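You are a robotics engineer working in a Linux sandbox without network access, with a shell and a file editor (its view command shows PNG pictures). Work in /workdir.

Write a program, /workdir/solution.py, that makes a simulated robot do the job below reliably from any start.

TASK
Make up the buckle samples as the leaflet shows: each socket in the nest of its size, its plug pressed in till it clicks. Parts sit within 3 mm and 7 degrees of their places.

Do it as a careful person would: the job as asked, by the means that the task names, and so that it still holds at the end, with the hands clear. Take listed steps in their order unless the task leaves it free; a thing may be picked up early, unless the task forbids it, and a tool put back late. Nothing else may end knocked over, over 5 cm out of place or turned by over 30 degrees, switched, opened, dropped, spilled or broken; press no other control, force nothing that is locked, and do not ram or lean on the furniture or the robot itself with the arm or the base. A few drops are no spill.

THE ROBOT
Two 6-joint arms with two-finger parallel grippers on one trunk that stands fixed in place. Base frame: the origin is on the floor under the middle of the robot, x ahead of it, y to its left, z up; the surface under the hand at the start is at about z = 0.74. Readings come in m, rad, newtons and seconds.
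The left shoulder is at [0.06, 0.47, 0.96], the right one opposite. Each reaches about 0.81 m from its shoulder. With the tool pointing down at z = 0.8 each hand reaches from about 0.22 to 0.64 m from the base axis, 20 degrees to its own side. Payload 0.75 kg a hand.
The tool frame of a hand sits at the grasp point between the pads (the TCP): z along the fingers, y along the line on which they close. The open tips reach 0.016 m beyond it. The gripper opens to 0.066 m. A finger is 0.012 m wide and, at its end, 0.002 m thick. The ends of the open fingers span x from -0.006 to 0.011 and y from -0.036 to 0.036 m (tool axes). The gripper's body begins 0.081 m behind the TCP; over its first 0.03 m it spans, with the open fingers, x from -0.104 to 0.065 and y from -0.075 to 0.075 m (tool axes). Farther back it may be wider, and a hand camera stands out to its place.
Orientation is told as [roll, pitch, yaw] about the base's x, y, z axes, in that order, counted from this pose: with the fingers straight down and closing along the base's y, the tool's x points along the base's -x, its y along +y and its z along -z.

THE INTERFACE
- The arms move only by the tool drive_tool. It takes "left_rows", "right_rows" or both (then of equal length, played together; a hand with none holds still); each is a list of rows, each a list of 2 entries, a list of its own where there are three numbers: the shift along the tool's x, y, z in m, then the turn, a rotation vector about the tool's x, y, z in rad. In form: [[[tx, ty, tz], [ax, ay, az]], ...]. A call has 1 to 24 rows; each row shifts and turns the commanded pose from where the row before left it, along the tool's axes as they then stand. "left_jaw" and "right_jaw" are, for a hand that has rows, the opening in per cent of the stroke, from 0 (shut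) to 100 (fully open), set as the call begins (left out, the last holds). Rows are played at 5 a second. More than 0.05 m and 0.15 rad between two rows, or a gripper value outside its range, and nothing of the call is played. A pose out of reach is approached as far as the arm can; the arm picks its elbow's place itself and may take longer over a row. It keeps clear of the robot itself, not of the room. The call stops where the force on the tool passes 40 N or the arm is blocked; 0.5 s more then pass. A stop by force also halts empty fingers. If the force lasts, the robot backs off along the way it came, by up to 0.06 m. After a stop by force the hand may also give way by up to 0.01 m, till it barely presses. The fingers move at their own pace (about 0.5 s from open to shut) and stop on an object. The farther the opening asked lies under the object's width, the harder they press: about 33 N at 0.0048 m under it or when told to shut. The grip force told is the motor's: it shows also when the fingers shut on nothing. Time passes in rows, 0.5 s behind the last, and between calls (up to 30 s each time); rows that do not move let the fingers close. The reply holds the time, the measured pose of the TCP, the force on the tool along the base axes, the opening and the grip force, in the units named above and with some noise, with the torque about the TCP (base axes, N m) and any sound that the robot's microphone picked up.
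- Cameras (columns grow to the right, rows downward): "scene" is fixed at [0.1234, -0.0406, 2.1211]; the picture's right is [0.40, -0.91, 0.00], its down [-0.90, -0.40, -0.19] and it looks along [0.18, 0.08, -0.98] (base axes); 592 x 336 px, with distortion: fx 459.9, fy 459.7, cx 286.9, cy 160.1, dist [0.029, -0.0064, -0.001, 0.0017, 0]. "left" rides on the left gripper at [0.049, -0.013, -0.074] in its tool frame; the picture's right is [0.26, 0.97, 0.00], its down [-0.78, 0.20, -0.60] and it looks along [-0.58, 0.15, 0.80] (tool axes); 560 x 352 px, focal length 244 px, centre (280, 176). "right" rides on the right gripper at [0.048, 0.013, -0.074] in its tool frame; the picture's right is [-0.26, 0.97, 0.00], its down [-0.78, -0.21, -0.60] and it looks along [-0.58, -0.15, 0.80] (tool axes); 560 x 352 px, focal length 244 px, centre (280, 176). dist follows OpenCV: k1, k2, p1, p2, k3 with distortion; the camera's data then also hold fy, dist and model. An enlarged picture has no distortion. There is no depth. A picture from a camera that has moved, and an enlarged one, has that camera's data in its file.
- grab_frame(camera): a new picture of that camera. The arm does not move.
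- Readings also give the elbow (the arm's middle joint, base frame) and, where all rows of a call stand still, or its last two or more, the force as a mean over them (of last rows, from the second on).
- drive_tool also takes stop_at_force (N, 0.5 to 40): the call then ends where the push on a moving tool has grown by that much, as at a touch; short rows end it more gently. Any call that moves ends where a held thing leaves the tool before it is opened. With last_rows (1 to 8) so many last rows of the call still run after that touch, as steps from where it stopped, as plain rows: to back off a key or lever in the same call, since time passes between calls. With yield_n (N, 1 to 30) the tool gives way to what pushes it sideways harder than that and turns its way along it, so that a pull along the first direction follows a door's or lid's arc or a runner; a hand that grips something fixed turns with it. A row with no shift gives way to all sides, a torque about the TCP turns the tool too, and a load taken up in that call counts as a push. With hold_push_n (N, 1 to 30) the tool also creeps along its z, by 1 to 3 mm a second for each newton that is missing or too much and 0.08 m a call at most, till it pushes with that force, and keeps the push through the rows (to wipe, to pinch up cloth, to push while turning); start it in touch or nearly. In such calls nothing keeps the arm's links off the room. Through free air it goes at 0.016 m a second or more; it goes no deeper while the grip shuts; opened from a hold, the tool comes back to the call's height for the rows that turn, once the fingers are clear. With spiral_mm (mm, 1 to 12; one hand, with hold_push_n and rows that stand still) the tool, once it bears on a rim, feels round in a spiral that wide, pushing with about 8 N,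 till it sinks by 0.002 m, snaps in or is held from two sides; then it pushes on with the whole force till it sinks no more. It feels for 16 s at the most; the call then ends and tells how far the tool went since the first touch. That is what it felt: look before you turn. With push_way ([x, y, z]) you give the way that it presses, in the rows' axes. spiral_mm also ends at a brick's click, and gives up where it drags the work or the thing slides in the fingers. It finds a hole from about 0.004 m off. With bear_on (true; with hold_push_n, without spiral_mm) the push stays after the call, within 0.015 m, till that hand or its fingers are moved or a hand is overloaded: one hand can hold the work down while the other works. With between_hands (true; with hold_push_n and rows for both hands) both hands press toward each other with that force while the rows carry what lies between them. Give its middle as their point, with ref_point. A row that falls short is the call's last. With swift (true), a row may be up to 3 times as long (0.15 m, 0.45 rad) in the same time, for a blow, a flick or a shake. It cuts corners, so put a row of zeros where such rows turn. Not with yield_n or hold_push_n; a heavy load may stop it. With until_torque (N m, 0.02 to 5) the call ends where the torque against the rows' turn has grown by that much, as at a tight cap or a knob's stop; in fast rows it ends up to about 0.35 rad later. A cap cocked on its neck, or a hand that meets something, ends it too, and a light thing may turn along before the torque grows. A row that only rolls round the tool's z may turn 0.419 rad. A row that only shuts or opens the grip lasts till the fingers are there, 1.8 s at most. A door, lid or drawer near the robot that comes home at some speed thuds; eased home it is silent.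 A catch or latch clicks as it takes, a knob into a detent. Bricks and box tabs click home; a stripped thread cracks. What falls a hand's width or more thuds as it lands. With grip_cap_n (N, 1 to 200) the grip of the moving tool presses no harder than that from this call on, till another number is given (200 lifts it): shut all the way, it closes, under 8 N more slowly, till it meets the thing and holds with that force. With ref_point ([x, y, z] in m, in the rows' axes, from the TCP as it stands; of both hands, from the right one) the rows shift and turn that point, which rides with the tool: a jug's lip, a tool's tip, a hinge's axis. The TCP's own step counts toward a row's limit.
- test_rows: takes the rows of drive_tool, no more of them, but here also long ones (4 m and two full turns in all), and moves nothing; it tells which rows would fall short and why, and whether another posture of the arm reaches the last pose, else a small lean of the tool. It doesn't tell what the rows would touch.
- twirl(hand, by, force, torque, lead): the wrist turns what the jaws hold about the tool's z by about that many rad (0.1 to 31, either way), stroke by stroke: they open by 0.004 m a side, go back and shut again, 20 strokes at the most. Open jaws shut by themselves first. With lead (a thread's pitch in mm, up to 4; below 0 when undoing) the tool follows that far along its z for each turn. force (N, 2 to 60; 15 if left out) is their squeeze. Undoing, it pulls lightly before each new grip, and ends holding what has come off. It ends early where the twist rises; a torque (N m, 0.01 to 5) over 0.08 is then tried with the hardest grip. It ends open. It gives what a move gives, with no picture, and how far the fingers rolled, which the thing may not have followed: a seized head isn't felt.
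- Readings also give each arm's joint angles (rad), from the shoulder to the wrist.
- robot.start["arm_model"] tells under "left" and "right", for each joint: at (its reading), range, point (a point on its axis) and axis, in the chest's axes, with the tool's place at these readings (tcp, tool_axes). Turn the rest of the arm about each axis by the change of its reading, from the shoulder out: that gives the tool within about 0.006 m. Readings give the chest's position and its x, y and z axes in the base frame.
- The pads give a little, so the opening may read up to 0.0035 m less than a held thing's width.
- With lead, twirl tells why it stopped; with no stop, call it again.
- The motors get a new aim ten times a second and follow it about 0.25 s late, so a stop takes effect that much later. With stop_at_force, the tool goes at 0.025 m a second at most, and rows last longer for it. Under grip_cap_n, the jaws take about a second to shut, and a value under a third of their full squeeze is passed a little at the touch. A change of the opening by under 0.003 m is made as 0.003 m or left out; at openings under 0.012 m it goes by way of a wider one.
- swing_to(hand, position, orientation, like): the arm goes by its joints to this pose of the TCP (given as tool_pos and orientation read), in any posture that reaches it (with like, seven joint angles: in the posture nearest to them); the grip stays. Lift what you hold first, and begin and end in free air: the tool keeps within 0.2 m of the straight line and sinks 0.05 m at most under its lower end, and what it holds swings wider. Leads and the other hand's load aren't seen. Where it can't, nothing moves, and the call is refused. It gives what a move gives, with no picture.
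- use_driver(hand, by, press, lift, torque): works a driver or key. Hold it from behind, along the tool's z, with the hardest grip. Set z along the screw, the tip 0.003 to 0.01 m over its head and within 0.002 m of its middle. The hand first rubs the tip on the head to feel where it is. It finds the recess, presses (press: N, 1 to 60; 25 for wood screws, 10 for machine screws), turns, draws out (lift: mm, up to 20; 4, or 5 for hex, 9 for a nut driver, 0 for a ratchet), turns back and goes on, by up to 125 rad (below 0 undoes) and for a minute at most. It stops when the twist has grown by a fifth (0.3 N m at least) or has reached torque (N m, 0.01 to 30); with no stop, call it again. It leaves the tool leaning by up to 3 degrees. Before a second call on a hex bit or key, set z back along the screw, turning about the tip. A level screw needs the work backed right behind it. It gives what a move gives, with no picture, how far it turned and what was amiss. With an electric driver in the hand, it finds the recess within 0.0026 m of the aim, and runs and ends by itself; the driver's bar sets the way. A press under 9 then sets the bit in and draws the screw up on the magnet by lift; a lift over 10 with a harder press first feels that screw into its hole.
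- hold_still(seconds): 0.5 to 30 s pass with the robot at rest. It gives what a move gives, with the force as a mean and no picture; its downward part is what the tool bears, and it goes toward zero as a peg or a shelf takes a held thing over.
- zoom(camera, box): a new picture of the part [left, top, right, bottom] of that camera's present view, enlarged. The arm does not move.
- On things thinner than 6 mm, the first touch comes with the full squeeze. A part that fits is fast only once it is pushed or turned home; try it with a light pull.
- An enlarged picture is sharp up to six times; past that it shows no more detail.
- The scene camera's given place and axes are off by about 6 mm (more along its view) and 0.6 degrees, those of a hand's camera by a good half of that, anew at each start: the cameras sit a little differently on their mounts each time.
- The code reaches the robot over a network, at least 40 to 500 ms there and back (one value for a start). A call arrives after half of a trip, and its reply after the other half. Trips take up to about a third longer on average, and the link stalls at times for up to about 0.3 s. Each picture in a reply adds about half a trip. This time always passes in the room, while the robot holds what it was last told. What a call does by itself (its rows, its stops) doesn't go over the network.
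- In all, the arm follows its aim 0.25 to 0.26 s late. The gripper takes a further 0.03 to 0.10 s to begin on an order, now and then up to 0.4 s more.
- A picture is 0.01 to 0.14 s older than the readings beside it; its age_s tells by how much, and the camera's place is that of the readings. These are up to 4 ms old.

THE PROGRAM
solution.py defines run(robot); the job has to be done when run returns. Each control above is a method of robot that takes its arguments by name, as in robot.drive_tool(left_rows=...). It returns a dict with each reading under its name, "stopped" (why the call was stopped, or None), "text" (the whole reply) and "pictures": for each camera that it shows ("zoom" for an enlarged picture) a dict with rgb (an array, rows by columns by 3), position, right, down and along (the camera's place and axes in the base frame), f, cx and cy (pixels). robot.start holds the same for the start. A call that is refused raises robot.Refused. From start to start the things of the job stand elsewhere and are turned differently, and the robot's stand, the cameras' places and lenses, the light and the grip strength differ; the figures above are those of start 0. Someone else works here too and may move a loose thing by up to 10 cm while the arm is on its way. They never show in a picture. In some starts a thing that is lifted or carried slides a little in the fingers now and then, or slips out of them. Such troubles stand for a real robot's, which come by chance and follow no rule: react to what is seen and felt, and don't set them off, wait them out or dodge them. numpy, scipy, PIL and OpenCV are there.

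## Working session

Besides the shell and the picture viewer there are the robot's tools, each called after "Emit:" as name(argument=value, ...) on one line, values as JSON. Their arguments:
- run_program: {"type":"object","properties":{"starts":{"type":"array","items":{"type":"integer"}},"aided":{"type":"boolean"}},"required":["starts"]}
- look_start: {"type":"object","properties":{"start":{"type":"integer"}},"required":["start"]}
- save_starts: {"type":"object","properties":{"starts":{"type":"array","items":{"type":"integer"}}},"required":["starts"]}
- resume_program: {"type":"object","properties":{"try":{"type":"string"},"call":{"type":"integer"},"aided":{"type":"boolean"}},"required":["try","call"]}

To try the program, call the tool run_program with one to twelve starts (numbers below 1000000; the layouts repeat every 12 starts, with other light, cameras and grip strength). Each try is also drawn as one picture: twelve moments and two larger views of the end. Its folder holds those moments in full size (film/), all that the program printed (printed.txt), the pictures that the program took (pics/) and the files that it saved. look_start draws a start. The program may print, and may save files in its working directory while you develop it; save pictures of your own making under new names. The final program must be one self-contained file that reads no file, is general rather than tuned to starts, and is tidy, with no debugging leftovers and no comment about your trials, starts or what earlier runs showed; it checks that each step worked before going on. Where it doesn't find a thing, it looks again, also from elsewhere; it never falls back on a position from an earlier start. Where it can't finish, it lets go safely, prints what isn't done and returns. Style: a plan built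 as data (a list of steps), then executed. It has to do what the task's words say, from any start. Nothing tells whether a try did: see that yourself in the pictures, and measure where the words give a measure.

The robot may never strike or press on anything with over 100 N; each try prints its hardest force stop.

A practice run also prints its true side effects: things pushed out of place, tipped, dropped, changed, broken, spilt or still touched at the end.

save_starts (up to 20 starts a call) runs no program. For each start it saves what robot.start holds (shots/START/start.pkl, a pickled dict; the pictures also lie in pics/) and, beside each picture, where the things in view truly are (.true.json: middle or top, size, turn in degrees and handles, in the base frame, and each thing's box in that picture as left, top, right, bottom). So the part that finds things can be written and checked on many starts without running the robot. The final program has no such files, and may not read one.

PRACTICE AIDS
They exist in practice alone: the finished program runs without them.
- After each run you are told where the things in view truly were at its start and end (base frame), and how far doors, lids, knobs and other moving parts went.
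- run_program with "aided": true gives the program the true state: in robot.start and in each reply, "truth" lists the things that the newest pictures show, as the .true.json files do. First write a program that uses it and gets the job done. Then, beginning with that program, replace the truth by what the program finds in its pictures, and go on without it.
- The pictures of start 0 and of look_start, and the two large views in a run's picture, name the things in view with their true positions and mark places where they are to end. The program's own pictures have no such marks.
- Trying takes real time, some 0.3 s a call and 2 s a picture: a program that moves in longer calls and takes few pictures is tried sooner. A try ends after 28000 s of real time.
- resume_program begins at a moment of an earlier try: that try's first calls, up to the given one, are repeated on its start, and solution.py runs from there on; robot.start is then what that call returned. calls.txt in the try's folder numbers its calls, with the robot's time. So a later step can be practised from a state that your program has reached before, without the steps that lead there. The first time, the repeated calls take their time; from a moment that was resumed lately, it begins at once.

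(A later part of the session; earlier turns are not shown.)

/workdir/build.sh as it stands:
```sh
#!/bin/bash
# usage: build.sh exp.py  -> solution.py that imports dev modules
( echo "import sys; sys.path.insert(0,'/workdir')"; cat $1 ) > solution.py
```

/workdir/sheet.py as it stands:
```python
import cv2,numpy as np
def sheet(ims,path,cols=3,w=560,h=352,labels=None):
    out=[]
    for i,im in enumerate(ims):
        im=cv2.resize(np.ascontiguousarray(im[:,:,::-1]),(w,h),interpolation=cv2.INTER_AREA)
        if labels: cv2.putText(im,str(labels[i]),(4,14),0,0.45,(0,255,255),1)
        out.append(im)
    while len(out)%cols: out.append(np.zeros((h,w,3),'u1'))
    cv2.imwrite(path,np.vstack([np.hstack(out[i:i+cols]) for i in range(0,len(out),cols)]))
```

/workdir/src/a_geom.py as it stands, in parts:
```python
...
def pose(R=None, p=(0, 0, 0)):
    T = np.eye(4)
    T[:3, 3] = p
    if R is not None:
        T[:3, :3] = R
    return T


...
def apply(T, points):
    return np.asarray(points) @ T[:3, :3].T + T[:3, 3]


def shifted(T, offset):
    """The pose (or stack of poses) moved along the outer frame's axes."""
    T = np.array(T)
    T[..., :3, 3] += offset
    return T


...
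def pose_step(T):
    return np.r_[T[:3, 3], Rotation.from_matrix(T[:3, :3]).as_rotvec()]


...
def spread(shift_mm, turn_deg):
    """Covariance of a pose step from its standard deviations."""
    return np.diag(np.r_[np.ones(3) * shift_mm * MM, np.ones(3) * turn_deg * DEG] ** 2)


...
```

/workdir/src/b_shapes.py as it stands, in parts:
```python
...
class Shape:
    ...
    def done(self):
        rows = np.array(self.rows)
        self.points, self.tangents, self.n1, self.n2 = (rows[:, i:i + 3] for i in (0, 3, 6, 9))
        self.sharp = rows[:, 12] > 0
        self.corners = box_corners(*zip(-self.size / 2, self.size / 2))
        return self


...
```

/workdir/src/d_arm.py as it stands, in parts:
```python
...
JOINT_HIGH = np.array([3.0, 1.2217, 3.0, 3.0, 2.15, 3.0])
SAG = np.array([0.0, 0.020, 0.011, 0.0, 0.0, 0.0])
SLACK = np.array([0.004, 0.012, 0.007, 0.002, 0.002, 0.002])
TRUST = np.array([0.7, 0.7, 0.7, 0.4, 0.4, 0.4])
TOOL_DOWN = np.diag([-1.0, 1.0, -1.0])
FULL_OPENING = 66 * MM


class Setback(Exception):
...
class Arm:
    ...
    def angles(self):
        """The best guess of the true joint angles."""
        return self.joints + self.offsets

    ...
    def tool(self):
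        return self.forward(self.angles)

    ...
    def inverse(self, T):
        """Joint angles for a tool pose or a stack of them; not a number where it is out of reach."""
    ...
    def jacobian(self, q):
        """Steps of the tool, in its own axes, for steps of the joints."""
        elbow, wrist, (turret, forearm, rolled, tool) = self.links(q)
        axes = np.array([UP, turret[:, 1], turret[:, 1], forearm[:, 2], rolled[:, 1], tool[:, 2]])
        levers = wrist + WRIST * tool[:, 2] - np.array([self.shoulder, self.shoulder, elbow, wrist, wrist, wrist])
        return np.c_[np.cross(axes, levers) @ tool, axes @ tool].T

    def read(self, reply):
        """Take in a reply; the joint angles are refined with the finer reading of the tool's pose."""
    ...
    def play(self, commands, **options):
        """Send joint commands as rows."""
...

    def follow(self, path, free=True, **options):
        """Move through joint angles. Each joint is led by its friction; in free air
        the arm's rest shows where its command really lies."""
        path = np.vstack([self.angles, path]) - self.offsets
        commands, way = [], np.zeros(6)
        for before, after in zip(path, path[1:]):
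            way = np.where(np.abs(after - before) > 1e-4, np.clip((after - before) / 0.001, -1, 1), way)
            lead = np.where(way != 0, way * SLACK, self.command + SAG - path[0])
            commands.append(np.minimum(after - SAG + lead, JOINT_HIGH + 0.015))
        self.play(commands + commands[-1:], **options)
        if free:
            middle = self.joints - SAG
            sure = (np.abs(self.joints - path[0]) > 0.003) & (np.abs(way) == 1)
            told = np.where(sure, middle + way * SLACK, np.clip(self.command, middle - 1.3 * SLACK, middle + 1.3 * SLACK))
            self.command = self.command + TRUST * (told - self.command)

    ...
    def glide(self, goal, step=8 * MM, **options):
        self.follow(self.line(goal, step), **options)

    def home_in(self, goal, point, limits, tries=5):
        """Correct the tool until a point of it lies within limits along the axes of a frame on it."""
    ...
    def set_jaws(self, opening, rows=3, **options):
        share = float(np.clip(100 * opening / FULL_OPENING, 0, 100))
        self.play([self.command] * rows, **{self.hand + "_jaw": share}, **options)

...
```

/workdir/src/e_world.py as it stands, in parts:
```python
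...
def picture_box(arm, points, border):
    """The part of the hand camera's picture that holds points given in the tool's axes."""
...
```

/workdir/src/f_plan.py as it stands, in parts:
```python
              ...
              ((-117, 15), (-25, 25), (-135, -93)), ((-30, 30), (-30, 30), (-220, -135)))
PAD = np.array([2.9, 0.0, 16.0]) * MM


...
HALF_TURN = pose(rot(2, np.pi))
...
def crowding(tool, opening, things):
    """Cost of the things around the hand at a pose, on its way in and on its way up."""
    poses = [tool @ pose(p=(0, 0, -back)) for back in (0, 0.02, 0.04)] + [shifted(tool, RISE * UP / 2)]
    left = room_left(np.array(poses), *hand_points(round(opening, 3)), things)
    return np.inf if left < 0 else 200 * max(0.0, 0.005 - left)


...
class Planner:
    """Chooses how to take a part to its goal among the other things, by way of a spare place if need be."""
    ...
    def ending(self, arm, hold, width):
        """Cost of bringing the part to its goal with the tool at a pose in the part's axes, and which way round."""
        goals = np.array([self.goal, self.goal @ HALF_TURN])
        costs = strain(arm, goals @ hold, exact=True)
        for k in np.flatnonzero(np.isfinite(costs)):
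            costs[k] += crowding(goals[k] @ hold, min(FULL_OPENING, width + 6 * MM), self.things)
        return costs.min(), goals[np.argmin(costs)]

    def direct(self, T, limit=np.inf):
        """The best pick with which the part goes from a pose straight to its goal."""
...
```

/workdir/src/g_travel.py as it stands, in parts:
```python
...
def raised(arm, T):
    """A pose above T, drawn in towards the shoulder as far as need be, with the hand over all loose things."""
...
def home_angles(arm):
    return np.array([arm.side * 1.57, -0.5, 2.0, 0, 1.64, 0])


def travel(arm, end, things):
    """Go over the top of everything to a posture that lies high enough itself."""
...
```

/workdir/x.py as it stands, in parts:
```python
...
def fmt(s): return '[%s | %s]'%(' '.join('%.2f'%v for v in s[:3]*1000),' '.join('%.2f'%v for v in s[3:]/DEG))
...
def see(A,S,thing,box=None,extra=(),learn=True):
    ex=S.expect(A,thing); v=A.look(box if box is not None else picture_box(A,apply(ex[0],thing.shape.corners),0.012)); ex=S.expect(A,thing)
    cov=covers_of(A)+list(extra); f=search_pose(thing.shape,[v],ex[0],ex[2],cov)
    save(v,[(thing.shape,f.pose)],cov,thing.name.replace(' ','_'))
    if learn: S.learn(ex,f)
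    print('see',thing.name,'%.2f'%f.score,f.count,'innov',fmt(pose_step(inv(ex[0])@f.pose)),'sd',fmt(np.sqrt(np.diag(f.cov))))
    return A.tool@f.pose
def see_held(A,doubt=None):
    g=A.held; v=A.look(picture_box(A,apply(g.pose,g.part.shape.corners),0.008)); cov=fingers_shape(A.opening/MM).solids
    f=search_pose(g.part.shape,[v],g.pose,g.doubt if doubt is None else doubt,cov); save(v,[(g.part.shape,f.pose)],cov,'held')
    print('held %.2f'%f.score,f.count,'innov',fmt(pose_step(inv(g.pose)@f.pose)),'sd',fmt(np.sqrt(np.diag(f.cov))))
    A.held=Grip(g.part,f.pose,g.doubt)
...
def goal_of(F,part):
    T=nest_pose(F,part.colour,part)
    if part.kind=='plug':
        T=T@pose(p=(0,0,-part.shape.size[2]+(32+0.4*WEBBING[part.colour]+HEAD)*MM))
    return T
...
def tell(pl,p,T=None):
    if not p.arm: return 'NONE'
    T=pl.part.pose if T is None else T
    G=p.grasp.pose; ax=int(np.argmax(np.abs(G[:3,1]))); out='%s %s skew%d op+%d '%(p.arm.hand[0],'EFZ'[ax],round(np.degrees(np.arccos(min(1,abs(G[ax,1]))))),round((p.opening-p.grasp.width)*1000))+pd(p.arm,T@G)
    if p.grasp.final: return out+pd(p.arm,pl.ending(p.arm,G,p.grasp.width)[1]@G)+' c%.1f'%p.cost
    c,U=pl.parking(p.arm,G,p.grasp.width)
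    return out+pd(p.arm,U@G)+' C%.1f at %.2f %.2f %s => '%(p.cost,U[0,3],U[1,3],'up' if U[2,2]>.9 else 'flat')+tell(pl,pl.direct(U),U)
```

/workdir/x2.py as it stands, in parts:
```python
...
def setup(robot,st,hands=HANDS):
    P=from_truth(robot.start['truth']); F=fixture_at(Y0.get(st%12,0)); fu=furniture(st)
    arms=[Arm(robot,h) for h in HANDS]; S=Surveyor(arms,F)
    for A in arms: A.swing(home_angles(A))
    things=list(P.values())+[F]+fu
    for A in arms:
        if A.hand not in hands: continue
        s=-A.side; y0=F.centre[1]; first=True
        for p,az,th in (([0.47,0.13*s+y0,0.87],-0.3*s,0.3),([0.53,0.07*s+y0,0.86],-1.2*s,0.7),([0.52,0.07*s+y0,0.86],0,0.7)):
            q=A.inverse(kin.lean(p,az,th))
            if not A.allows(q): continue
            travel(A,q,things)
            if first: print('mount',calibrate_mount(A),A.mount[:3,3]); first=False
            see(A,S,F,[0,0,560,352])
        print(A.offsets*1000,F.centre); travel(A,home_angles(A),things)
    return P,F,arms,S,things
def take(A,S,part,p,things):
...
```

```bash
cd /workdir && cat runs/018_start0/printed.txt | cut -c1-190 | sed -n '/== black plug/,$p' | head -40; ls runs/018_start0 | grep 'png' | tail -42 | tr '\n' ' '
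```

```text
===== black plug r F skew0 op+12 [10 lo 0.50 1.76 0.2 0.75][10 lo 1.00 0.74 0.2 1.31] c0.4
see black plug 0.71 262 innov [0.64 0.99 0.87 | -0.68 -0.16 -0.20] sd [0.16 0.18 0.44 | 0.33 0.58 0.15]
see black plug 0.67 266 innov [-0.03 0.16 1.05 | -0.04 -0.08 0.17] sd [0.18 0.14 0.47 | 0.27 0.50 0.13]
at grasp True [-0.19 -0.70 0.36 | 0.24 -0.07 -0.15]
closed 0.012 32.5 [-1.85 -0.20 0.34 | -0.08 -0.23 0.17]
held 0.67 373 innov [-1.27 0.03 -0.67 | -1.41 -0.57 -0.29] sd [0.13 0.08 0.21 | 0.13 0.32 0.14]
held 0.77 336 innov [-0.61 0.45 -0.51 | 0.63 0.51 0.03] sd [0.13 0.09 0.22 | 0.13 0.32 0.16]
see black socket 0.80 158 innov [1.36 -0.77 -0.93 | -0.10 -0.74 -0.22] sd [0.55 0.21 0.80 | 0.48 0.69 0.19]
see black socket 0.82 152 innov [0.67 -1.07 -0.57 | -0.17 -1.70 -0.27] sd [0.40 0.14 0.97 | 0.26 0.64 0.19]
hover True aim 0.0 0.0 [0.38 -0.36 3.30 | 0.04 1.49 0.42]
  down [-0.22 1.57 -6.99 | 0.06 1.33 -0.22] [2.9, 1.5, 2.2]
hover True aim -0.8 -0.5 [-1.44 -1.09 2.82 | -0.21 1.41 0.09]
  down [-1.59 -1.35 -3.48 | -0.18 1.47 -0.07] [12.3, 7.6, 0.3]
hover False aim -0.3 -0.8 [-1.16 -1.45 3.04 | 0.00 1.59 -0.02]
  down [-1.56 -1.34 -3.24 | 0.11 1.71 -0.15] [2.1, 0.7, 1.0]
hover True aim 1.2 -0.3 [1.76 -0.02 3.39 | -0.01 1.29 0.13]
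  down [1.98 -0.30 -5.94 | -0.06 1.33 -0.18] [10.3, 7.2, -0.1]
  push 0.004 depth 36.6 [0.83 0.51 -35.79 | -0.06 0.42 0.17] [-7.2, -5.1, 5.2] 
  push 0.01 depth 36.6 [-0.04 1.32 -36.59 | 0.07 0.37 -0.02] [-13.8, -9.5, 11.1] 
held 0.65 397 innov [0.54 -0.77 0.59 | -1.44 -0.60 -0.04] sd [0.10 0.08 0.22 | 0.14 0.21 0.12]
see black socket 0.81 110 innov [-0.35 -0.60 -0.03 | 3.29 -0.17 -0.62] sd [0.30 0.18 1.29 | 0.23 0.40 0.36]
  seen [2.11 -1.28 -36.46 | -4.82 -1.77 0.34]
see black plug 0.83 264 innov [0.56 -0.65 0.56 | -0.27 -0.49 -0.27] sd [0.13 0.11 0.32 | 0.21 0.27 0.12]
see fixture 0.59 482 innov [0.40 -0.78 -3.41 | -0.25 -0.15 -0.18] sd [0.16 0.12 0.42 | 0.25 0.21 0.06]
in nest [0.71 -0.57 1.11 | -0.26 -0.49 -0.16]
v045_blue_plug.png v046_fixture.png v047_green_socket.png v048_green_socket.png v049_held.png v050_held.png v051_fixture.png v052_fixture.png v053_held.png v054_fixture.png v055_green_socket.png v056_fixture.png v057_green_plug.png v058_green_plug.png v059_held.png v060_held.png v061_green_socket.png v062_green_socket.png v063_held.png v064_green_socket.png v065_green_plug.png v066_fixture.png v067_black_socket.png v068_black_socket.png v069_held.png v070_held.png v071_fixture.png v072_fixture.png v073_held.png v074_fixture.png v075_black_socket.png v076_fixture.png v077_black_plug.png v078_black_plug.png v079_held.png v080_held.png v081_black_socket.png v082_black_socket.png v083_held.png v084_black_socket.png v085_black_plug.png v086_fixture.png 
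```

```bash
cd /workdir && python3 - <<'E'
import re
p='src/d_arm.py'; s=open(p).read()
s=s.replace("""TRUST = np.array""","""STIFFNESS = np.array([84.0, 262.0, 228.0, 58.0, 106.0, 40.0])
TRUST = np.array""")
s=s.replace("""    def follow(self, path, free=True, **options):
        \"\"\"Move through joint angles. Each joint is led by its friction; in free air
        the arm's rest shows where its command really lies.\"\"\"
        path = np.vstack([self.angles, path]) - self.offsets
        commands, way = [], np.zeros(6)
        for before, after in zip(path, path[1:]):
            way = np.where(np.abs(after - before) > 1e-4, np.clip((after - before) / 0.001, -1, 1), way)
            lead = np.where(way != 0, way * SLACK, self.command + SAG - path[0])
            commands.append(np.minimum(after - SAG + lead, JOINT_HIGH + 0.015))
        self.play(commands + commands[-1:], **options)
        if free:
""","""    def give(self, force):
        \"\"\"How far the joints give way when the pads push with a force along the base axes.\"\"\"
        local = np.asarray(force) @ self.tool[:3, :3]
        return np.concatenate([local, np.cross(PAD, local)], axis=-1) @ self.jacobian(self.angles) / STIFFNESS

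    def follow(self, path, free=True, forces=None, **options):
        \"\"\"Move through joint angles, pushing with a force in each. Each joint is led by its friction;
        in free air the arm's rest shows where its command really lies.\"\"\"
        path = np.vstack([self.angles, path]) - self.offsets
        commands, way = [], np.zeros(6)
        for before, after in zip(path, path[1:]):
            way = np.where(np.abs(after - before) > 1e-4, np.clip((after - before) / 0.001, -1, 1), way)
            lead = np.where(way != 0, way * SLACK, np.clip(self.command + SAG - path[0], -1.5 * SLACK, 1.5 * SLACK))
            commands.append(after - SAG + lead)
        if forces is not None:
            commands, free = commands + self.give(forces), False
        commands = list(np.minimum(commands, JOINT_HIGH + 0.015))
        self.play(commands + commands[-1:], **options)
        if free:
""")
s=s.replace("FULL_OPENING = 66 * MM\n","FULL_OPENING = 66 * MM\nPAD = np.array([2.9, 0.0, 16.0]) * MM\n")
open(p,'w').write(s)
p='src/f_plan.py'; s=open(p).read()
s=s.replace("PAD = np.array([2.9, 0.0, 16.0]) * MM\n","")
s=s.replace("""            costs[k] += crowding(goals[k] @ hold, min(FULL_OPENING, width + 6 * MM), self.things)
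""","""            costs[k] += max(crowding(goals[k] @ hold, min(FULL_OPENING, width + more), self.things)
                            for more in (-MM, 6 * MM))
""")
open(p,'w').write(s)
E
cat > e11.py <<'E'
from x2 import *
def run(robot):
    st=[s for s in range(12) if np.allclose(pickle.load(open(f'/workdir/shots/{s}/start.pkl','rb'))['left_tool_pos'],robot.start['left_tool_pos'],atol=0.003)][0]
    P,F,arms,S,things=setup(robot,st); rng=np.random.default_rng(st); last=None; log=[]; done=set()
    for name in ('white socket','red socket','blue socket','blue plug','green socket','green plug','black socket','black plug'):
        if name not in P: continue
        part=P[name]; plug=part.kind=='plug'
        if plug and part.colour not in done: continue
        pl=Planner(arms,part,goal_of(F.pose,part),things); p=pl.direct(part.pose)
        if not p.arm or p.cost>4: continue
        print('=====',name,tell(pl,p)); A=p.arm
        if last and last is not A: travel(last,home_angles(last),things)
        last=A
        take(A,S,part,p,things)
        goal=pl.ending(A,inv(A.held.pose),p.grasp.width)[1]; bottom=pose(p=(0,0,-part.shape.size[2]/2))
        depth=(part.shape.size[2]-HEAD*MM) if plug else NEST_DEPTH*MM
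        ref=P[part.colour+' socket'] if plug else F; rel=inv(ref.pose)@goal@bottom@pose(p=(0,0,depth))
        def tool_for(Fp,up,dx=0,dy=0,tilt=0): return Fp@rel@pose(rot(0,tilt*DEG),(dx,dy,up))@inv(A.held.pose@bottom)
        def seeref(learn=True):
            if plug: return see(A,S,ref,picture_box(A,apply(inv(A.tool)@ref.pose,ref.shape.corners),0.012),learn=False)
            return see(A,S,F,[100,0,440,214],learn=learn)
        travel(A,A.inverse(raised(A,tool_for(ref.pose,0.02))),things); A.glide(tool_for(ref.pose,0.02),step=0.012)
        see_held(A); Fp=seeref(); A.glide(tool_for(Fp,0.006)); see_held(A); Fp=seeref()
        m=lambda: pose_step(inv(Fp@rel)@A.tool@A.held.pose@bottom)
        f3=lambda s: '%.1f %.1f %.1f'%tuple(s[:3]*1e3)
        trials=[(0,1,0,0)] if plug else [(5,1,3,0),(5,-1,3,0),(5,1,3,2),(5,-1,3,2),(5,1,0,0),(5,-1,0,0)]
        k=0
        while k<10:
            th,s,fz,fy=trials[k%len(trials)]; k+=1
            dx,dy=rng.normal(0,0.0003,2); d0=0.0015*(th>0); d1=0.002*(th>0)
            A.glide(tool_for(Fp,0.006,dx,dy-s*d0,-s*th),step=0.004)
            ok=A.home_in(tool_for(Fp,0.004,dx,dy-s*d0,-s*th),A.held.pose@bottom,np.array([0.001,0.001,0.002,0.02,0.02,0.015]),2); a=m()
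            A.follow(A.inverse(np.array([tool_for(Fp,z*MM,dx,dy-s*d0,-s*th) for z in ((2,0.5,-1,-1.5) if th else (2,.5,-1,-2.5,-4,-5))])),free=False); b=m()
            if th:
                u=np.arange(1,11)/10; way=(Fp@rel)[:3,:3]
                A.follow(A.inverse(np.array([tool_for(Fp,-0.0015-0.003*t,dx,dy-s*d0+s*(d0+d1)*t,-s*th) for t in u])),forces=[way@[0,s*fy*t,-fz*min(1,3*t)] for t in u])
            c=m(); print('  trial',(th,s,fz,fy),'aim %.1f %.1f'%(dx*1e3,dy*1e3),'hover',f3(a),'down',f3(b),'slid',f3(c),'IN' if c[2]<-0.002 else 'out',A.reply[A.hand+'_ft_force'][2])
            log.append((name,th,s,fz,fy,a,b,c))
            if k>=len(trials) and c[2]<-0.002: break
            A.follow(A.inverse(np.array([tool_for(Fp,z,c[0]*.5,np.clip(c[1],-.001,.001),-s*th) for z in np.linspace(c[2]+0.001,0.008,5)])))
        s=m(); A.glide(tool_for(Fp,-depth+0.002*plug,s[0]*0.5,np.clip(s[1],-.001,.001)),step=0.003,free=False); print('  deep',fmt(m()),'of %.1f'%(depth*1e3))
        T=A.tool; up=m()
        for fz in (10,16,22,28,34) if plug else (8,):
            q=A.inverse(shifted(T,(0,0,-0.002)))
            try: A.follow([q]*4,forces=[[0,0,-(fz-6*(1-t))] for t in (.3,.6,1,1)])
            except Setback as e: print(e); break
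            print('  push',fz,fmt(m()),A.reply[A.hand+'_ft_force'],'SNAP' if 'heard' in A.reply['text'] else '')
            if 'heard' in A.reply['text']: print(A.reply['text'].split('heard')[1]); break
        A.play([A.command+(A.joints-SAG-A.command)*t for t in (.3,.6,1,1)]); print('  eased',fmt(m()))
        see_held(A); Fp=seeref(False); print('  seen',fmt(m()))
        A.set_jaws(p.grasp.width+0.007); A.held=None; A.glide(A.tool@pose(p=(0,0,-0.03))); part.pose=goal; part.doubt=spread(0.5,2)
        T=see(A,S,part,learn=False); Fp=see(A,S,F,[100,0,440,214]); print('in nest',fmt(pose_step(inv(goal_of(Fp,part)@(np.eye(4) if goal[1,0]<0 else HALF_TURN))@T)))
        part.pose=goal_of(F.pose,part); done.add(part.colour)
    pickle.dump(log,open('log.pkl','wb'))
    for i in range(30): print('.')
E
./build.sh e11.py; python3 -c "
import pickle
for s in range(12): print(pickle.load(open(f'/workdir/shots/{s}/start.pkl','rb'))['left_tool_pos'])"
```

```text
[0.3085, 0.1745, 1.0605]
[0.3661, 0.2011, 1.0059]
[0.3872, 0.1557, 0.9767]
[0.2732, 0.0977, 1.0705]
[0.3421, 0.0871, 1.027]
[0.3159, 0.1593, 1.0669]
[0.418, 0.2163, 0.9808]
[0.3483, 0.231, 1.0407]
[0.3575, 0.3144, 1.0139]
[0.3178, 0.1549, 1.0323]
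[0.2837, 0.0576, 1.0484]
[0.333, 0.1174, 1.0046]
```

```bash
cd /workdir && sed -i "s|P=from_truth(robot.start\['truth'\]);|P=from_truth(pickle.load(open(f'/workdir/runs/005_start{st%12}/data.pkl','rb'))['truth']);|" x2.py && sed -i "1i import os; os.environ['OMP_NUM_THREADS']='1'; os.environ['OPENBLAS_NUM_THREADS']='1'" dev.py && head -3 dev.py && grep -n "from_truth" x2.py
```

```text
import os; os.environ['OMP_NUM_THREADS']='1'; os.environ['OPENBLAS_NUM_THREADS']='1'
import glob,pickle,json
for _f in sorted(glob.glob('/workdir/src/*.py')): exec(compile(open(_f).read(),_f,'exec'))
3:    P=from_truth(pickle.load(open(f'/workdir/runs/005_start{st%12}/data.pkl','rb'))['truth']); F=fixture_at(Y0.get(st%12,0)); fu=furniture(st)
```

Emit:
run_program(starts=[0,1,4], aided=true)

```text
start 0: the program ran to its end; ended at 796 s after 538 calls; force stops 0; side effects: none; picture: runs/020_start0/film.png
truly, at the start (base frame, m): white buckle socket middle [0.469, 0.38, 0.76], turned -75.0 degrees; red buckle socket middle [0.351, -0.051, 0.761], turned 15.0 degrees; blue buckle socket middle [0.432, 0.101, 0.762], turned 35.0 degrees; green buckle socket middle [0.416, -0.035, 0.764], turned -74.0 degrees; black buckle socket middle [0.622, -0.068, 0.766], turned 150.0 degrees; white buckle plug middle [0.587, 0.053, 0.745], turned 9.0 degrees; red buckle plug middle [0.294, -0.113, 0.746], turned 38.0 degrees; blue buckle plug middle [0.498, -0.265, 0.778], turned -113.0 degrees; green buckle plug middle [0.366, -0.208, 0.777], turned -113.0 degrees; black buckle plug middle [0.454, -0.246, 0.774], turned -113.0 degrees; plug holder middle [0.41, -0.227, 0.758], turned -113.0 degrees; socket holder middle [0.551, 0.245, 0.748], turned -90.0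 degrees
truly, at the end (base frame, m): white buckle socket middle [0.542, 0.131, 0.77], turned -90.0 degrees; red buckle socket middle [0.542, 0.079, 0.771], turned 90.0 degrees; blue buckle socket middle [0.592, 0.011, 0.752], turned 84.0 degrees; green buckle socket middle [0.542, -0.043, 0.774], turned -90.0 degrees; black buckle socket middle [0.542, -0.116, 0.776], turned 90.0 degrees; white buckle plug middle [0.587, 0.053, 0.745], turned 9.0 degrees; red buckle plug middle [0.294, -0.113, 0.746], turned 38.0 degrees; blue buckle plug middle [0.514, 0.033, 0.768], turned -155.0 degrees; green buckle plug middle [0.542, -0.043, 0.793], turned -90.0 degrees; black buckle plug middle [0.542, -0.116, 0.796], turned -90.0 degrees; plug holder middle [0.41, -0.227, 0.758], turned -113.0 degrees; buckle leaflet middle [0.817, -0.031, 0.873], turned -88.0 degrees; socket holder middle [0.551, 0.245, 0.748], turned -90.0 degrees; green webbing roll middle [0.846, -0.42, 0.759], turned 90.0 degrees
581 innov [0.74 -0.16 -0.06 | -0.98 0.03 -0.50] sd [0.05 0.18 0.14 | 0.27 0.21 0.37]
see fixture 0.54 323 innov [-0.53 -0.50 0.78 | -0.02 0.07 0.05] sd [0.10 0.35 0.39 | 0.20 0.17 0.16]
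in nest [0.57 -0.53 -0.36 | -1.02 0.06 -0.48]
===== black plug r F skew0 op+12 [10 lo 0.50 1.76 0.2 0.75][10 lo 1.00 0.74 0.2 1.31] c0.4
see black plug 0.71 262 innov [0.49 0.91 0.91 | -0.55 -0.28 -0.16] sd [0.16 0.16 0.40 | 0.29 0.54 0.15]
see black plug 0.68 266 innov [-0.04 0.10 1.28 | 0.10 -0.14 0.16] sd [0.19 0.14 0.46 | 0.28 0.56 0.13]
at grasp True [1.13 -0.05 0.26 | 0.02 0.03 -0.24]
closed 0.012 32.9 [-0.11 0.33 0.19 | -0.03 0.03 -0.08]
held 0.84 222 innov [-0.36 -0.35 -1.24 | 0.06 -0.22 -0.06] sd [0.16 0.10 0.25 | 0.15 0.34 0.15]
held 0.87 224 innov [-0.13 -0.03 -0.21 | -0.10 0.12 0.16] sd [0.13 0.09 0.21 | 0.13 0.28 0.15]
see black socket 0.75 202 innov [0.31 -0.66 0.44 | 0.44 1.38 -0.65] sd [0.38 0.14 0.85 | 0.31 0.70 0.16]
held 0.67 356 innov [0.38 -0.98 0.23 | -1.82 1.08 0.00] sd [0.12 0.09 0.26 | 0.14 0.28 0.15]
see black socket 0.77 113 innov [0.26 -0.75 -0.36 | 0.19 1.06 -0.71] sd [0.24 0.45 1.13 | 0.30 0.30 0.88]
  trial (0, 1, 0, 0) aim -0.1 0.5 hover -0.7 1.0 3.5 down -0.0 1.9 -1.3 slid -0.0 1.9 -1.3 out 3.4
  trial (0, 1, 0, 0) aim -0.1 -0.2 hover 0.7 -0.1 5.5 down -0.2 0.8 -1.3 slid -0.2 0.8 -1.3 out 2.6
  trial (0, 1, 0, 0) aim 0.1 0.3 hover -1.3 0.7 5.8 down -0.4 0.9 -1.4 slid -0.4 0.9 -1.4 out 2.8
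  trial (0, 1, 0, 0) aim 0.0 -0.2 hover 1.5 -1.0 1.1 down 0.0 1.2 -1.4 slid 0.0 1.2 -1.4 out 3.9
  trial (0, 1, 0, 0) aim -0.4 -0.4 hover 0.5 0.1 3.6 down 0.4 -1.3 -6.2 slid 0.4 -1.3 -6.2 IN 1.8
  deep [0.42 -1.30 -32.41 | -0.11 -0.03 -0.48] of 36.6
  push 10 [0.29 -2.11 -36.48 | -0.20 0.01 -0.53] [8.1, 3.6, 14.0] 
  push 16 [0.71 -2.45 -36.39 | -0.19 -0.11 -0.44] [8.8, 6.7, 9.3] 
  push 22 [0.96 -2.23 -37.34 | -0.27 -0.14 -0.51] [-4.8, -3.1, 17.1] SNAP
: snap
  eased [0.58 -2.24 -36.93 | -0.25 -0.02 -0.53]
held 0.72 255 innov [-0.11 0.96 -0.09 | 1.63 -2.23 -0.01] sd [0.12 0.10 0.27 | 0.13 0.25 0.16]
see black socket 0.74 83 innov [-0.35 -1.31 -0.61 | 1.27 2.03 -0.79] sd [0.28 0.42 1.27 | 0.38 0.30 0.82]
  seen [2.41 -0.09 -36.70 | 0.31 -3.23 -0.43]
see black plug 0.68 652 innov [0.72 -0.61 -0.30 | 0.15 -0.29 -0.64] sd [0.12 0.08 0.34 | 0.15 0.23 0.10]
see fixture 0.65 513 innov [0.33 -0.66 -2.91 | -0.26 -0.07 -0.22] sd [0.15 0.12 0.35 | 0.24 0.18 0.06]
in nest [0.88 -0.53 0.17 | 0.16 -0.33 -0.52]
.
.
.
.
.
.
.
.
.
.
.
.
.
.
.
.
.
.
.
.
.
.
.
.
.
.
.
.
.
.

start 1: the program crashed; ended at 97 s after 51 calls; force stops 0; side effects: bk socket20 is still touched; picture: runs/020_start1/film.png
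truly, at the start (base frame, m): white buckle socket middle [0.572, 0.309, 0.76], turned 37.0 degrees; red buckle socket middle [0.651, -0.044, 0.761], turned -126.0 degrees; blue buckle socket middle [0.417, 0.047, 0.762], turned 42.0 degrees; green buckle socket middle [0.371, 0.083, 0.764], turned -86.0 degrees; black buckle socket middle [0.632, 0.269, 0.766], turned 72.0 degrees; white buckle plug middle [0.396, -0.315, 0.745], turned 134.0 degrees; red buckle plug middle [0.477, -0.071, 0.746], turned -5.0 degrees; blue buckle plug middle [0.677, -0.281, 0.778], turned -86.0 degrees; green buckle plug middle [0.533, -0.29, 0.777], turned -86.0 degrees; black buckle plug middle [0.629, -0.284, 0.774], turned -86.0 degrees; socket holder middle [0.551, 0.195, 0.748], turned -90.0 degrees; plug holder middle [0.581, -0.287, 0.758], turned -86.0 degrees
truly, at the end (base frame, m): white buckle socket middle [0.544, 0.08, 0.784], turned 90.0 degrees; red buckle socket middle [0.651, -0.044, 0.761], turned -126.0 degrees; blue buckle socket middle [0.417, 0.047, 0.762], turned 42.0 degrees; green buckle socket middle [0.371, 0.083, 0.764], turned -86.0 degrees; black buckle socket middle [0.632, 0.269, 0.766], turned 72.0 degrees; white buckle plug middle [0.396, -0.315, 0.745], turned 134.0 degrees; red buckle plug middle [0.477, -0.071, 0.746], turned -5.0 degrees; blue buckle plug middle [0.677, -0.281, 0.778], turned -86.0 degrees; green buckle plug middle [0.533, -0.29, 0.777], turned -86.0 degrees; black buckle plug middle [0.629, -0.284, 0.774], turned -86.0 degrees; socket holder middle [0.551, 0.195, 0.748], turned -90.0 degrees; buckle leaflet middle [0.828, -0.074, 0.873], turned -91.0 degrees; plug holder middle [0.581, -0.287, 0.758], turned -86.0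 degrees; red webbing roll middle [0.856, 0.29, 0.752], turned 90.0 degrees
4 0.17 | -0.05 -0.17 0.09] sd [0.05 0.14 0.18 | 0.17 0.22 0.29]
held 0.67 289 innov [-0.06 0.20 0.13 | -0.03 -0.03 0.05] sd [0.05 0.16 0.20 | 0.19 0.26 0.33]
see fixture 0.86 252 innov [0.81 -0.91 -0.51 | -0.24 0.09 -0.18] sd [0.07 0.25 0.39 | 0.24 0.20 0.12]
held 0.69 289 innov [0.06 -0.17 -0.22 | 0.17 0.14 -0.08] sd [0.05 0.18 0.22 | 0.20 0.30 0.35]
see fixture 0.80 256 innov [0.38 0.11 -0.09 | -0.15 0.10 -0.05] sd [0.08 0.24 0.36 | 0.22 0.18 0.11]
  trial (5, 1, 3, 0) aim 0.1 0.2 hover 0.4 -1.4 3.3 down 0.1 -1.1 0.6 slid -0.5 -0.5 -0.0 out 2.0
  r = _umath_linalg.det(a, signature=signature)
Traceback (most recent call last):
  File "solution.py", line 37, in run
    A.follow(A.inverse(np.array([tool_for(Fp,-0.0015-0.003*t,dx,dy-s*d0+s*(d0+d1)*t,-s*th) for t in u])),forces=[way@[0,s*fy*t,-fz*min(1,3*t)] for t in u])
    ~~~~~~~~^^^^^^^^^^^^^^^^^^^^^^^^^^^^^^^^^^^^^^^^^^^^^^^^^^^^^^^^^^^^^^^^^^^^^^^^^^^^^^^^^^^^^^^^^^^^^^^^^^^^^^^^^^^^^^^^^^^^^^^^^^^^^^^^^^^^^^^^^^^^^^^
  File "/workdir/src/d_arm.py", line 123, in follow
    self.play(commands + commands[-1:], **options)
    ~~~~~~~~~^^^^^^^^^^^^^^^^^^^^^^^^^^^^^^^^^^^^^
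  File "/workdir/src/d_arm.py", line 98, in play
    steps = [pose_step(inv(A) @ B) for A, B in zip(poses, poses[1:])]
             ~~~~~~~~~^^^^^^^^^^^^
  File "/workdir/src/a_geom.py", line 60, in pose_step
    return np.r_[T[:3, 3], Rotation.from_matrix(T[:3, :3]).as_rotvec()]
                           ~~~~~~~~~~~~~~~~~~~~^^^^^^^^^^^
  File "scipy/spatial/transform/_rotation.pyx", line 1159, in scipy.spatial.transform._rotation.Rotation.from_matrix
numpy.linalg.LinAlgError: SVD did not converge

start 4: the program ran to its end; ended at 762 s after 472 calls; force stops 0; side effects: none; picture: runs/020_start4/film.png
truly, at the start (base frame, m): white buckle socket middle [0.609, 0.066, 0.76], turned -110.0 degrees; red buckle socket middle [0.377, 0.191, 0.761], turned -99.0 degrees; blue buckle socket middle [0.51, 0.368, 0.762], turned -158.0 degrees; green buckle socket middle [0.617, -0.029, 0.764], turned -41.0 degrees; black buckle socket middle [0.472, -0.004, 0.766], turned 112.0 degrees; white buckle plug middle [0.483, -0.101, 0.745], turned 175.0 degrees; red buckle plug middle [0.463, -0.361, 0.746], turned -88.0 degrees; blue buckle plug middle [0.589, -0.244, 0.778], turned -77.0 degrees; green buckle plug middle [0.449, -0.277, 0.777], turned -77.0 degrees; black buckle plug middle [0.542, -0.255, 0.774], turned -77.0 degrees; socket holder middle [0.551, 0.245, 0.748], turned -90.0 degrees; plug holder middle [0.495, -0.266, 0.758], turned -77.0 degrees
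truly, at the end (base frame, m): white buckle socket middle [0.542, 0.131, 0.77], turned -90.0 degrees; red buckle socket middle [0.542, 0.079, 0.771], turned -90.0 degrees; blue buckle socket middle [0.542, 0.021, 0.772], turned 89.0 degrees; green buckle socket middle [0.542, -0.042, 0.774], turned -90.0 degrees; black buckle socket middle [0.542, -0.116, 0.776], turned 90.0 degrees; white buckle plug middle [0.483, -0.101, 0.745], turned 175.0 degrees; red buckle plug middle [0.463, -0.361, 0.746], turned -88.0 degrees; blue buckle plug middle [0.542, 0.021, 0.792], turned -91.0 degrees; green buckle plug middle [0.542, -0.042, 0.793], turned 90.0 degrees; black buckle plug middle [0.542, -0.116, 0.796], turned -90.0 degrees; plug holder middle [0.495, -0.266, 0.758], turned -77.0 degrees; buckle leaflet middle [0.769, -0.081, 0.873], turned -93.0 degrees; socket holder middle [0.551, 0.245, 0.748], turned -90.0 degrees; green webbing roll middle [0.846, -0.42, 0.759], turned 90.0 degrees
.12]
see fixture 0.65 268 innov [-0.08 -0.86 -0.52 | 0.04 -0.08 0.22] sd [0.24 0.20 0.43 | 0.26 0.21 0.10]
  seen [-1.17 -0.30 -11.37 | -0.61 0.68 -0.29]
see black socket 0.82 400 innov [-1.37 -0.16 0.46 | -0.06 1.31 -0.08] sd [0.31 0.08 0.25 | 0.16 0.22 0.11]
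see fixture 0.56 669 innov [-0.05 -0.26 -0.91 | -0.07 -0.05 0.13] sd [0.19 0.10 0.28 | 0.24 0.14 0.05]
in nest [-1.50 0.03 0.95 | -0.10 1.28 -0.19]
===== black plug r F skew0 op+12 [10 lo 0.77 1.25 0.2 1.11][10 lo 1.00 0.74 0.2 1.31] c0.5
see black plug 0.64 512 innov [2.18 1.91 1.60 | -0.10 -0.44 0.13] sd [0.18 0.10 0.39 | 0.19 0.52 0.12]
see black plug 0.66 476 innov [-0.35 -0.67 1.86 | -0.83 -0.17 0.35] sd [0.19 0.08 0.43 | 0.17 0.50 0.12]
at grasp True [0.84 0.07 0.56 | -0.14 0.10 -0.21]
closed 0.0122 24.6 [-0.12 -0.60 0.29 | 0.24 -0.10 0.06]
held 0.82 268 innov [0.46 0.43 -1.03 | 0.01 -0.94 -0.35] sd [0.14 0.12 0.25 | 0.15 0.39 0.18]
held 0.84 262 innov [-0.20 0.08 -0.30 | 0.11 0.71 0.11] sd [0.14 0.10 0.27 | 0.14 0.37 0.16]
see black socket 0.82 153 innov [0.40 1.68 1.55 | 0.54 -1.88 0.09] sd [0.39 0.14 0.97 | 0.29 0.62 0.18]
held 0.84 260 innov [-0.18 0.04 -0.13 | 0.01 -0.05 0.05] sd [0.14 0.10 0.28 | 0.13 0.31 0.16]
see black socket 0.80 209 innov [0.28 0.13 0.57 | 1.38 1.11 0.00] sd [0.32 0.13 0.83 | 0.30 0.63 0.16]
  trial (0, 1, 0, 0) aim -0.5 -0.6 hover 0.5 -1.1 2.6 down -1.7 0.7 -1.1 slid -1.7 0.7 -1.1 out 2.4
  trial (0, 1, 0, 0) aim -0.3 -0.0 hover -0.4 -0.8 3.3 down -1.7 1.2 -1.0 slid -1.7 1.2 -1.0 out 2.8
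  trial (0, 1, 0, 0) aim 0.2 0.7 hover 1.5 -0.9 -0.1 down -0.5 2.1 -0.7 slid -0.5 2.1 -0.7 out 1.9
  trial (0, 1, 0, 0) aim -0.3 0.3 hover 0.5 0.5 4.8 down 0.6 0.3 -4.1 slid 0.6 0.3 -4.1 IN 1.0
  deep [-0.16 0.32 -31.08 | -0.11 0.03 -0.03] of 36.6
  push 10 [0.94 -1.49 -36.09 | -0.34 -0.16 0.05] [-7.2, -4.0, 9.5] 
  push 16 [0.08 -0.56 -37.40 | -0.38 -0.00 -0.02] [2.6, 2.9, 16.0] SNAP
: snap
  eased [0.04 -0.73 -37.12 | -0.53 -0.04 0.00]
held 0.76 356 innov [0.57 -0.24 0.57 | -0.36 -1.34 0.13] sd [0.12 0.09 0.25 | 0.13 0.28 0.15]
see black socket 0.78 96 innov [-2.72 -2.19 0.25 | 2.38 1.38 0.87] sd [0.54 0.22 1.51 | 0.21 1.47 0.43]
  seen [4.36 0.94 -36.21 | -1.89 -1.64 -0.72]
see black plug 0.77 431 innov [1.80 -0.63 0.85 | -0.14 -1.12 0.04] sd [0.13 0.07 0.27 | 0.12 0.29 0.12]
see fixture 0.59 515 innov [0.46 -0.34 -2.49 | -0.12 -0.09 0.00] sd [0.17 0.11 0.36 | 0.24 0.17 0.06]
in nest [1.92 -0.77 1.38 | -0.16 -1.13 0.03]
.
.
.
.
.
.
.
.
.
.
.
.
.
.
.
.
.
.
.
.
.
.
.
.
.
.
.
.
.
.
```

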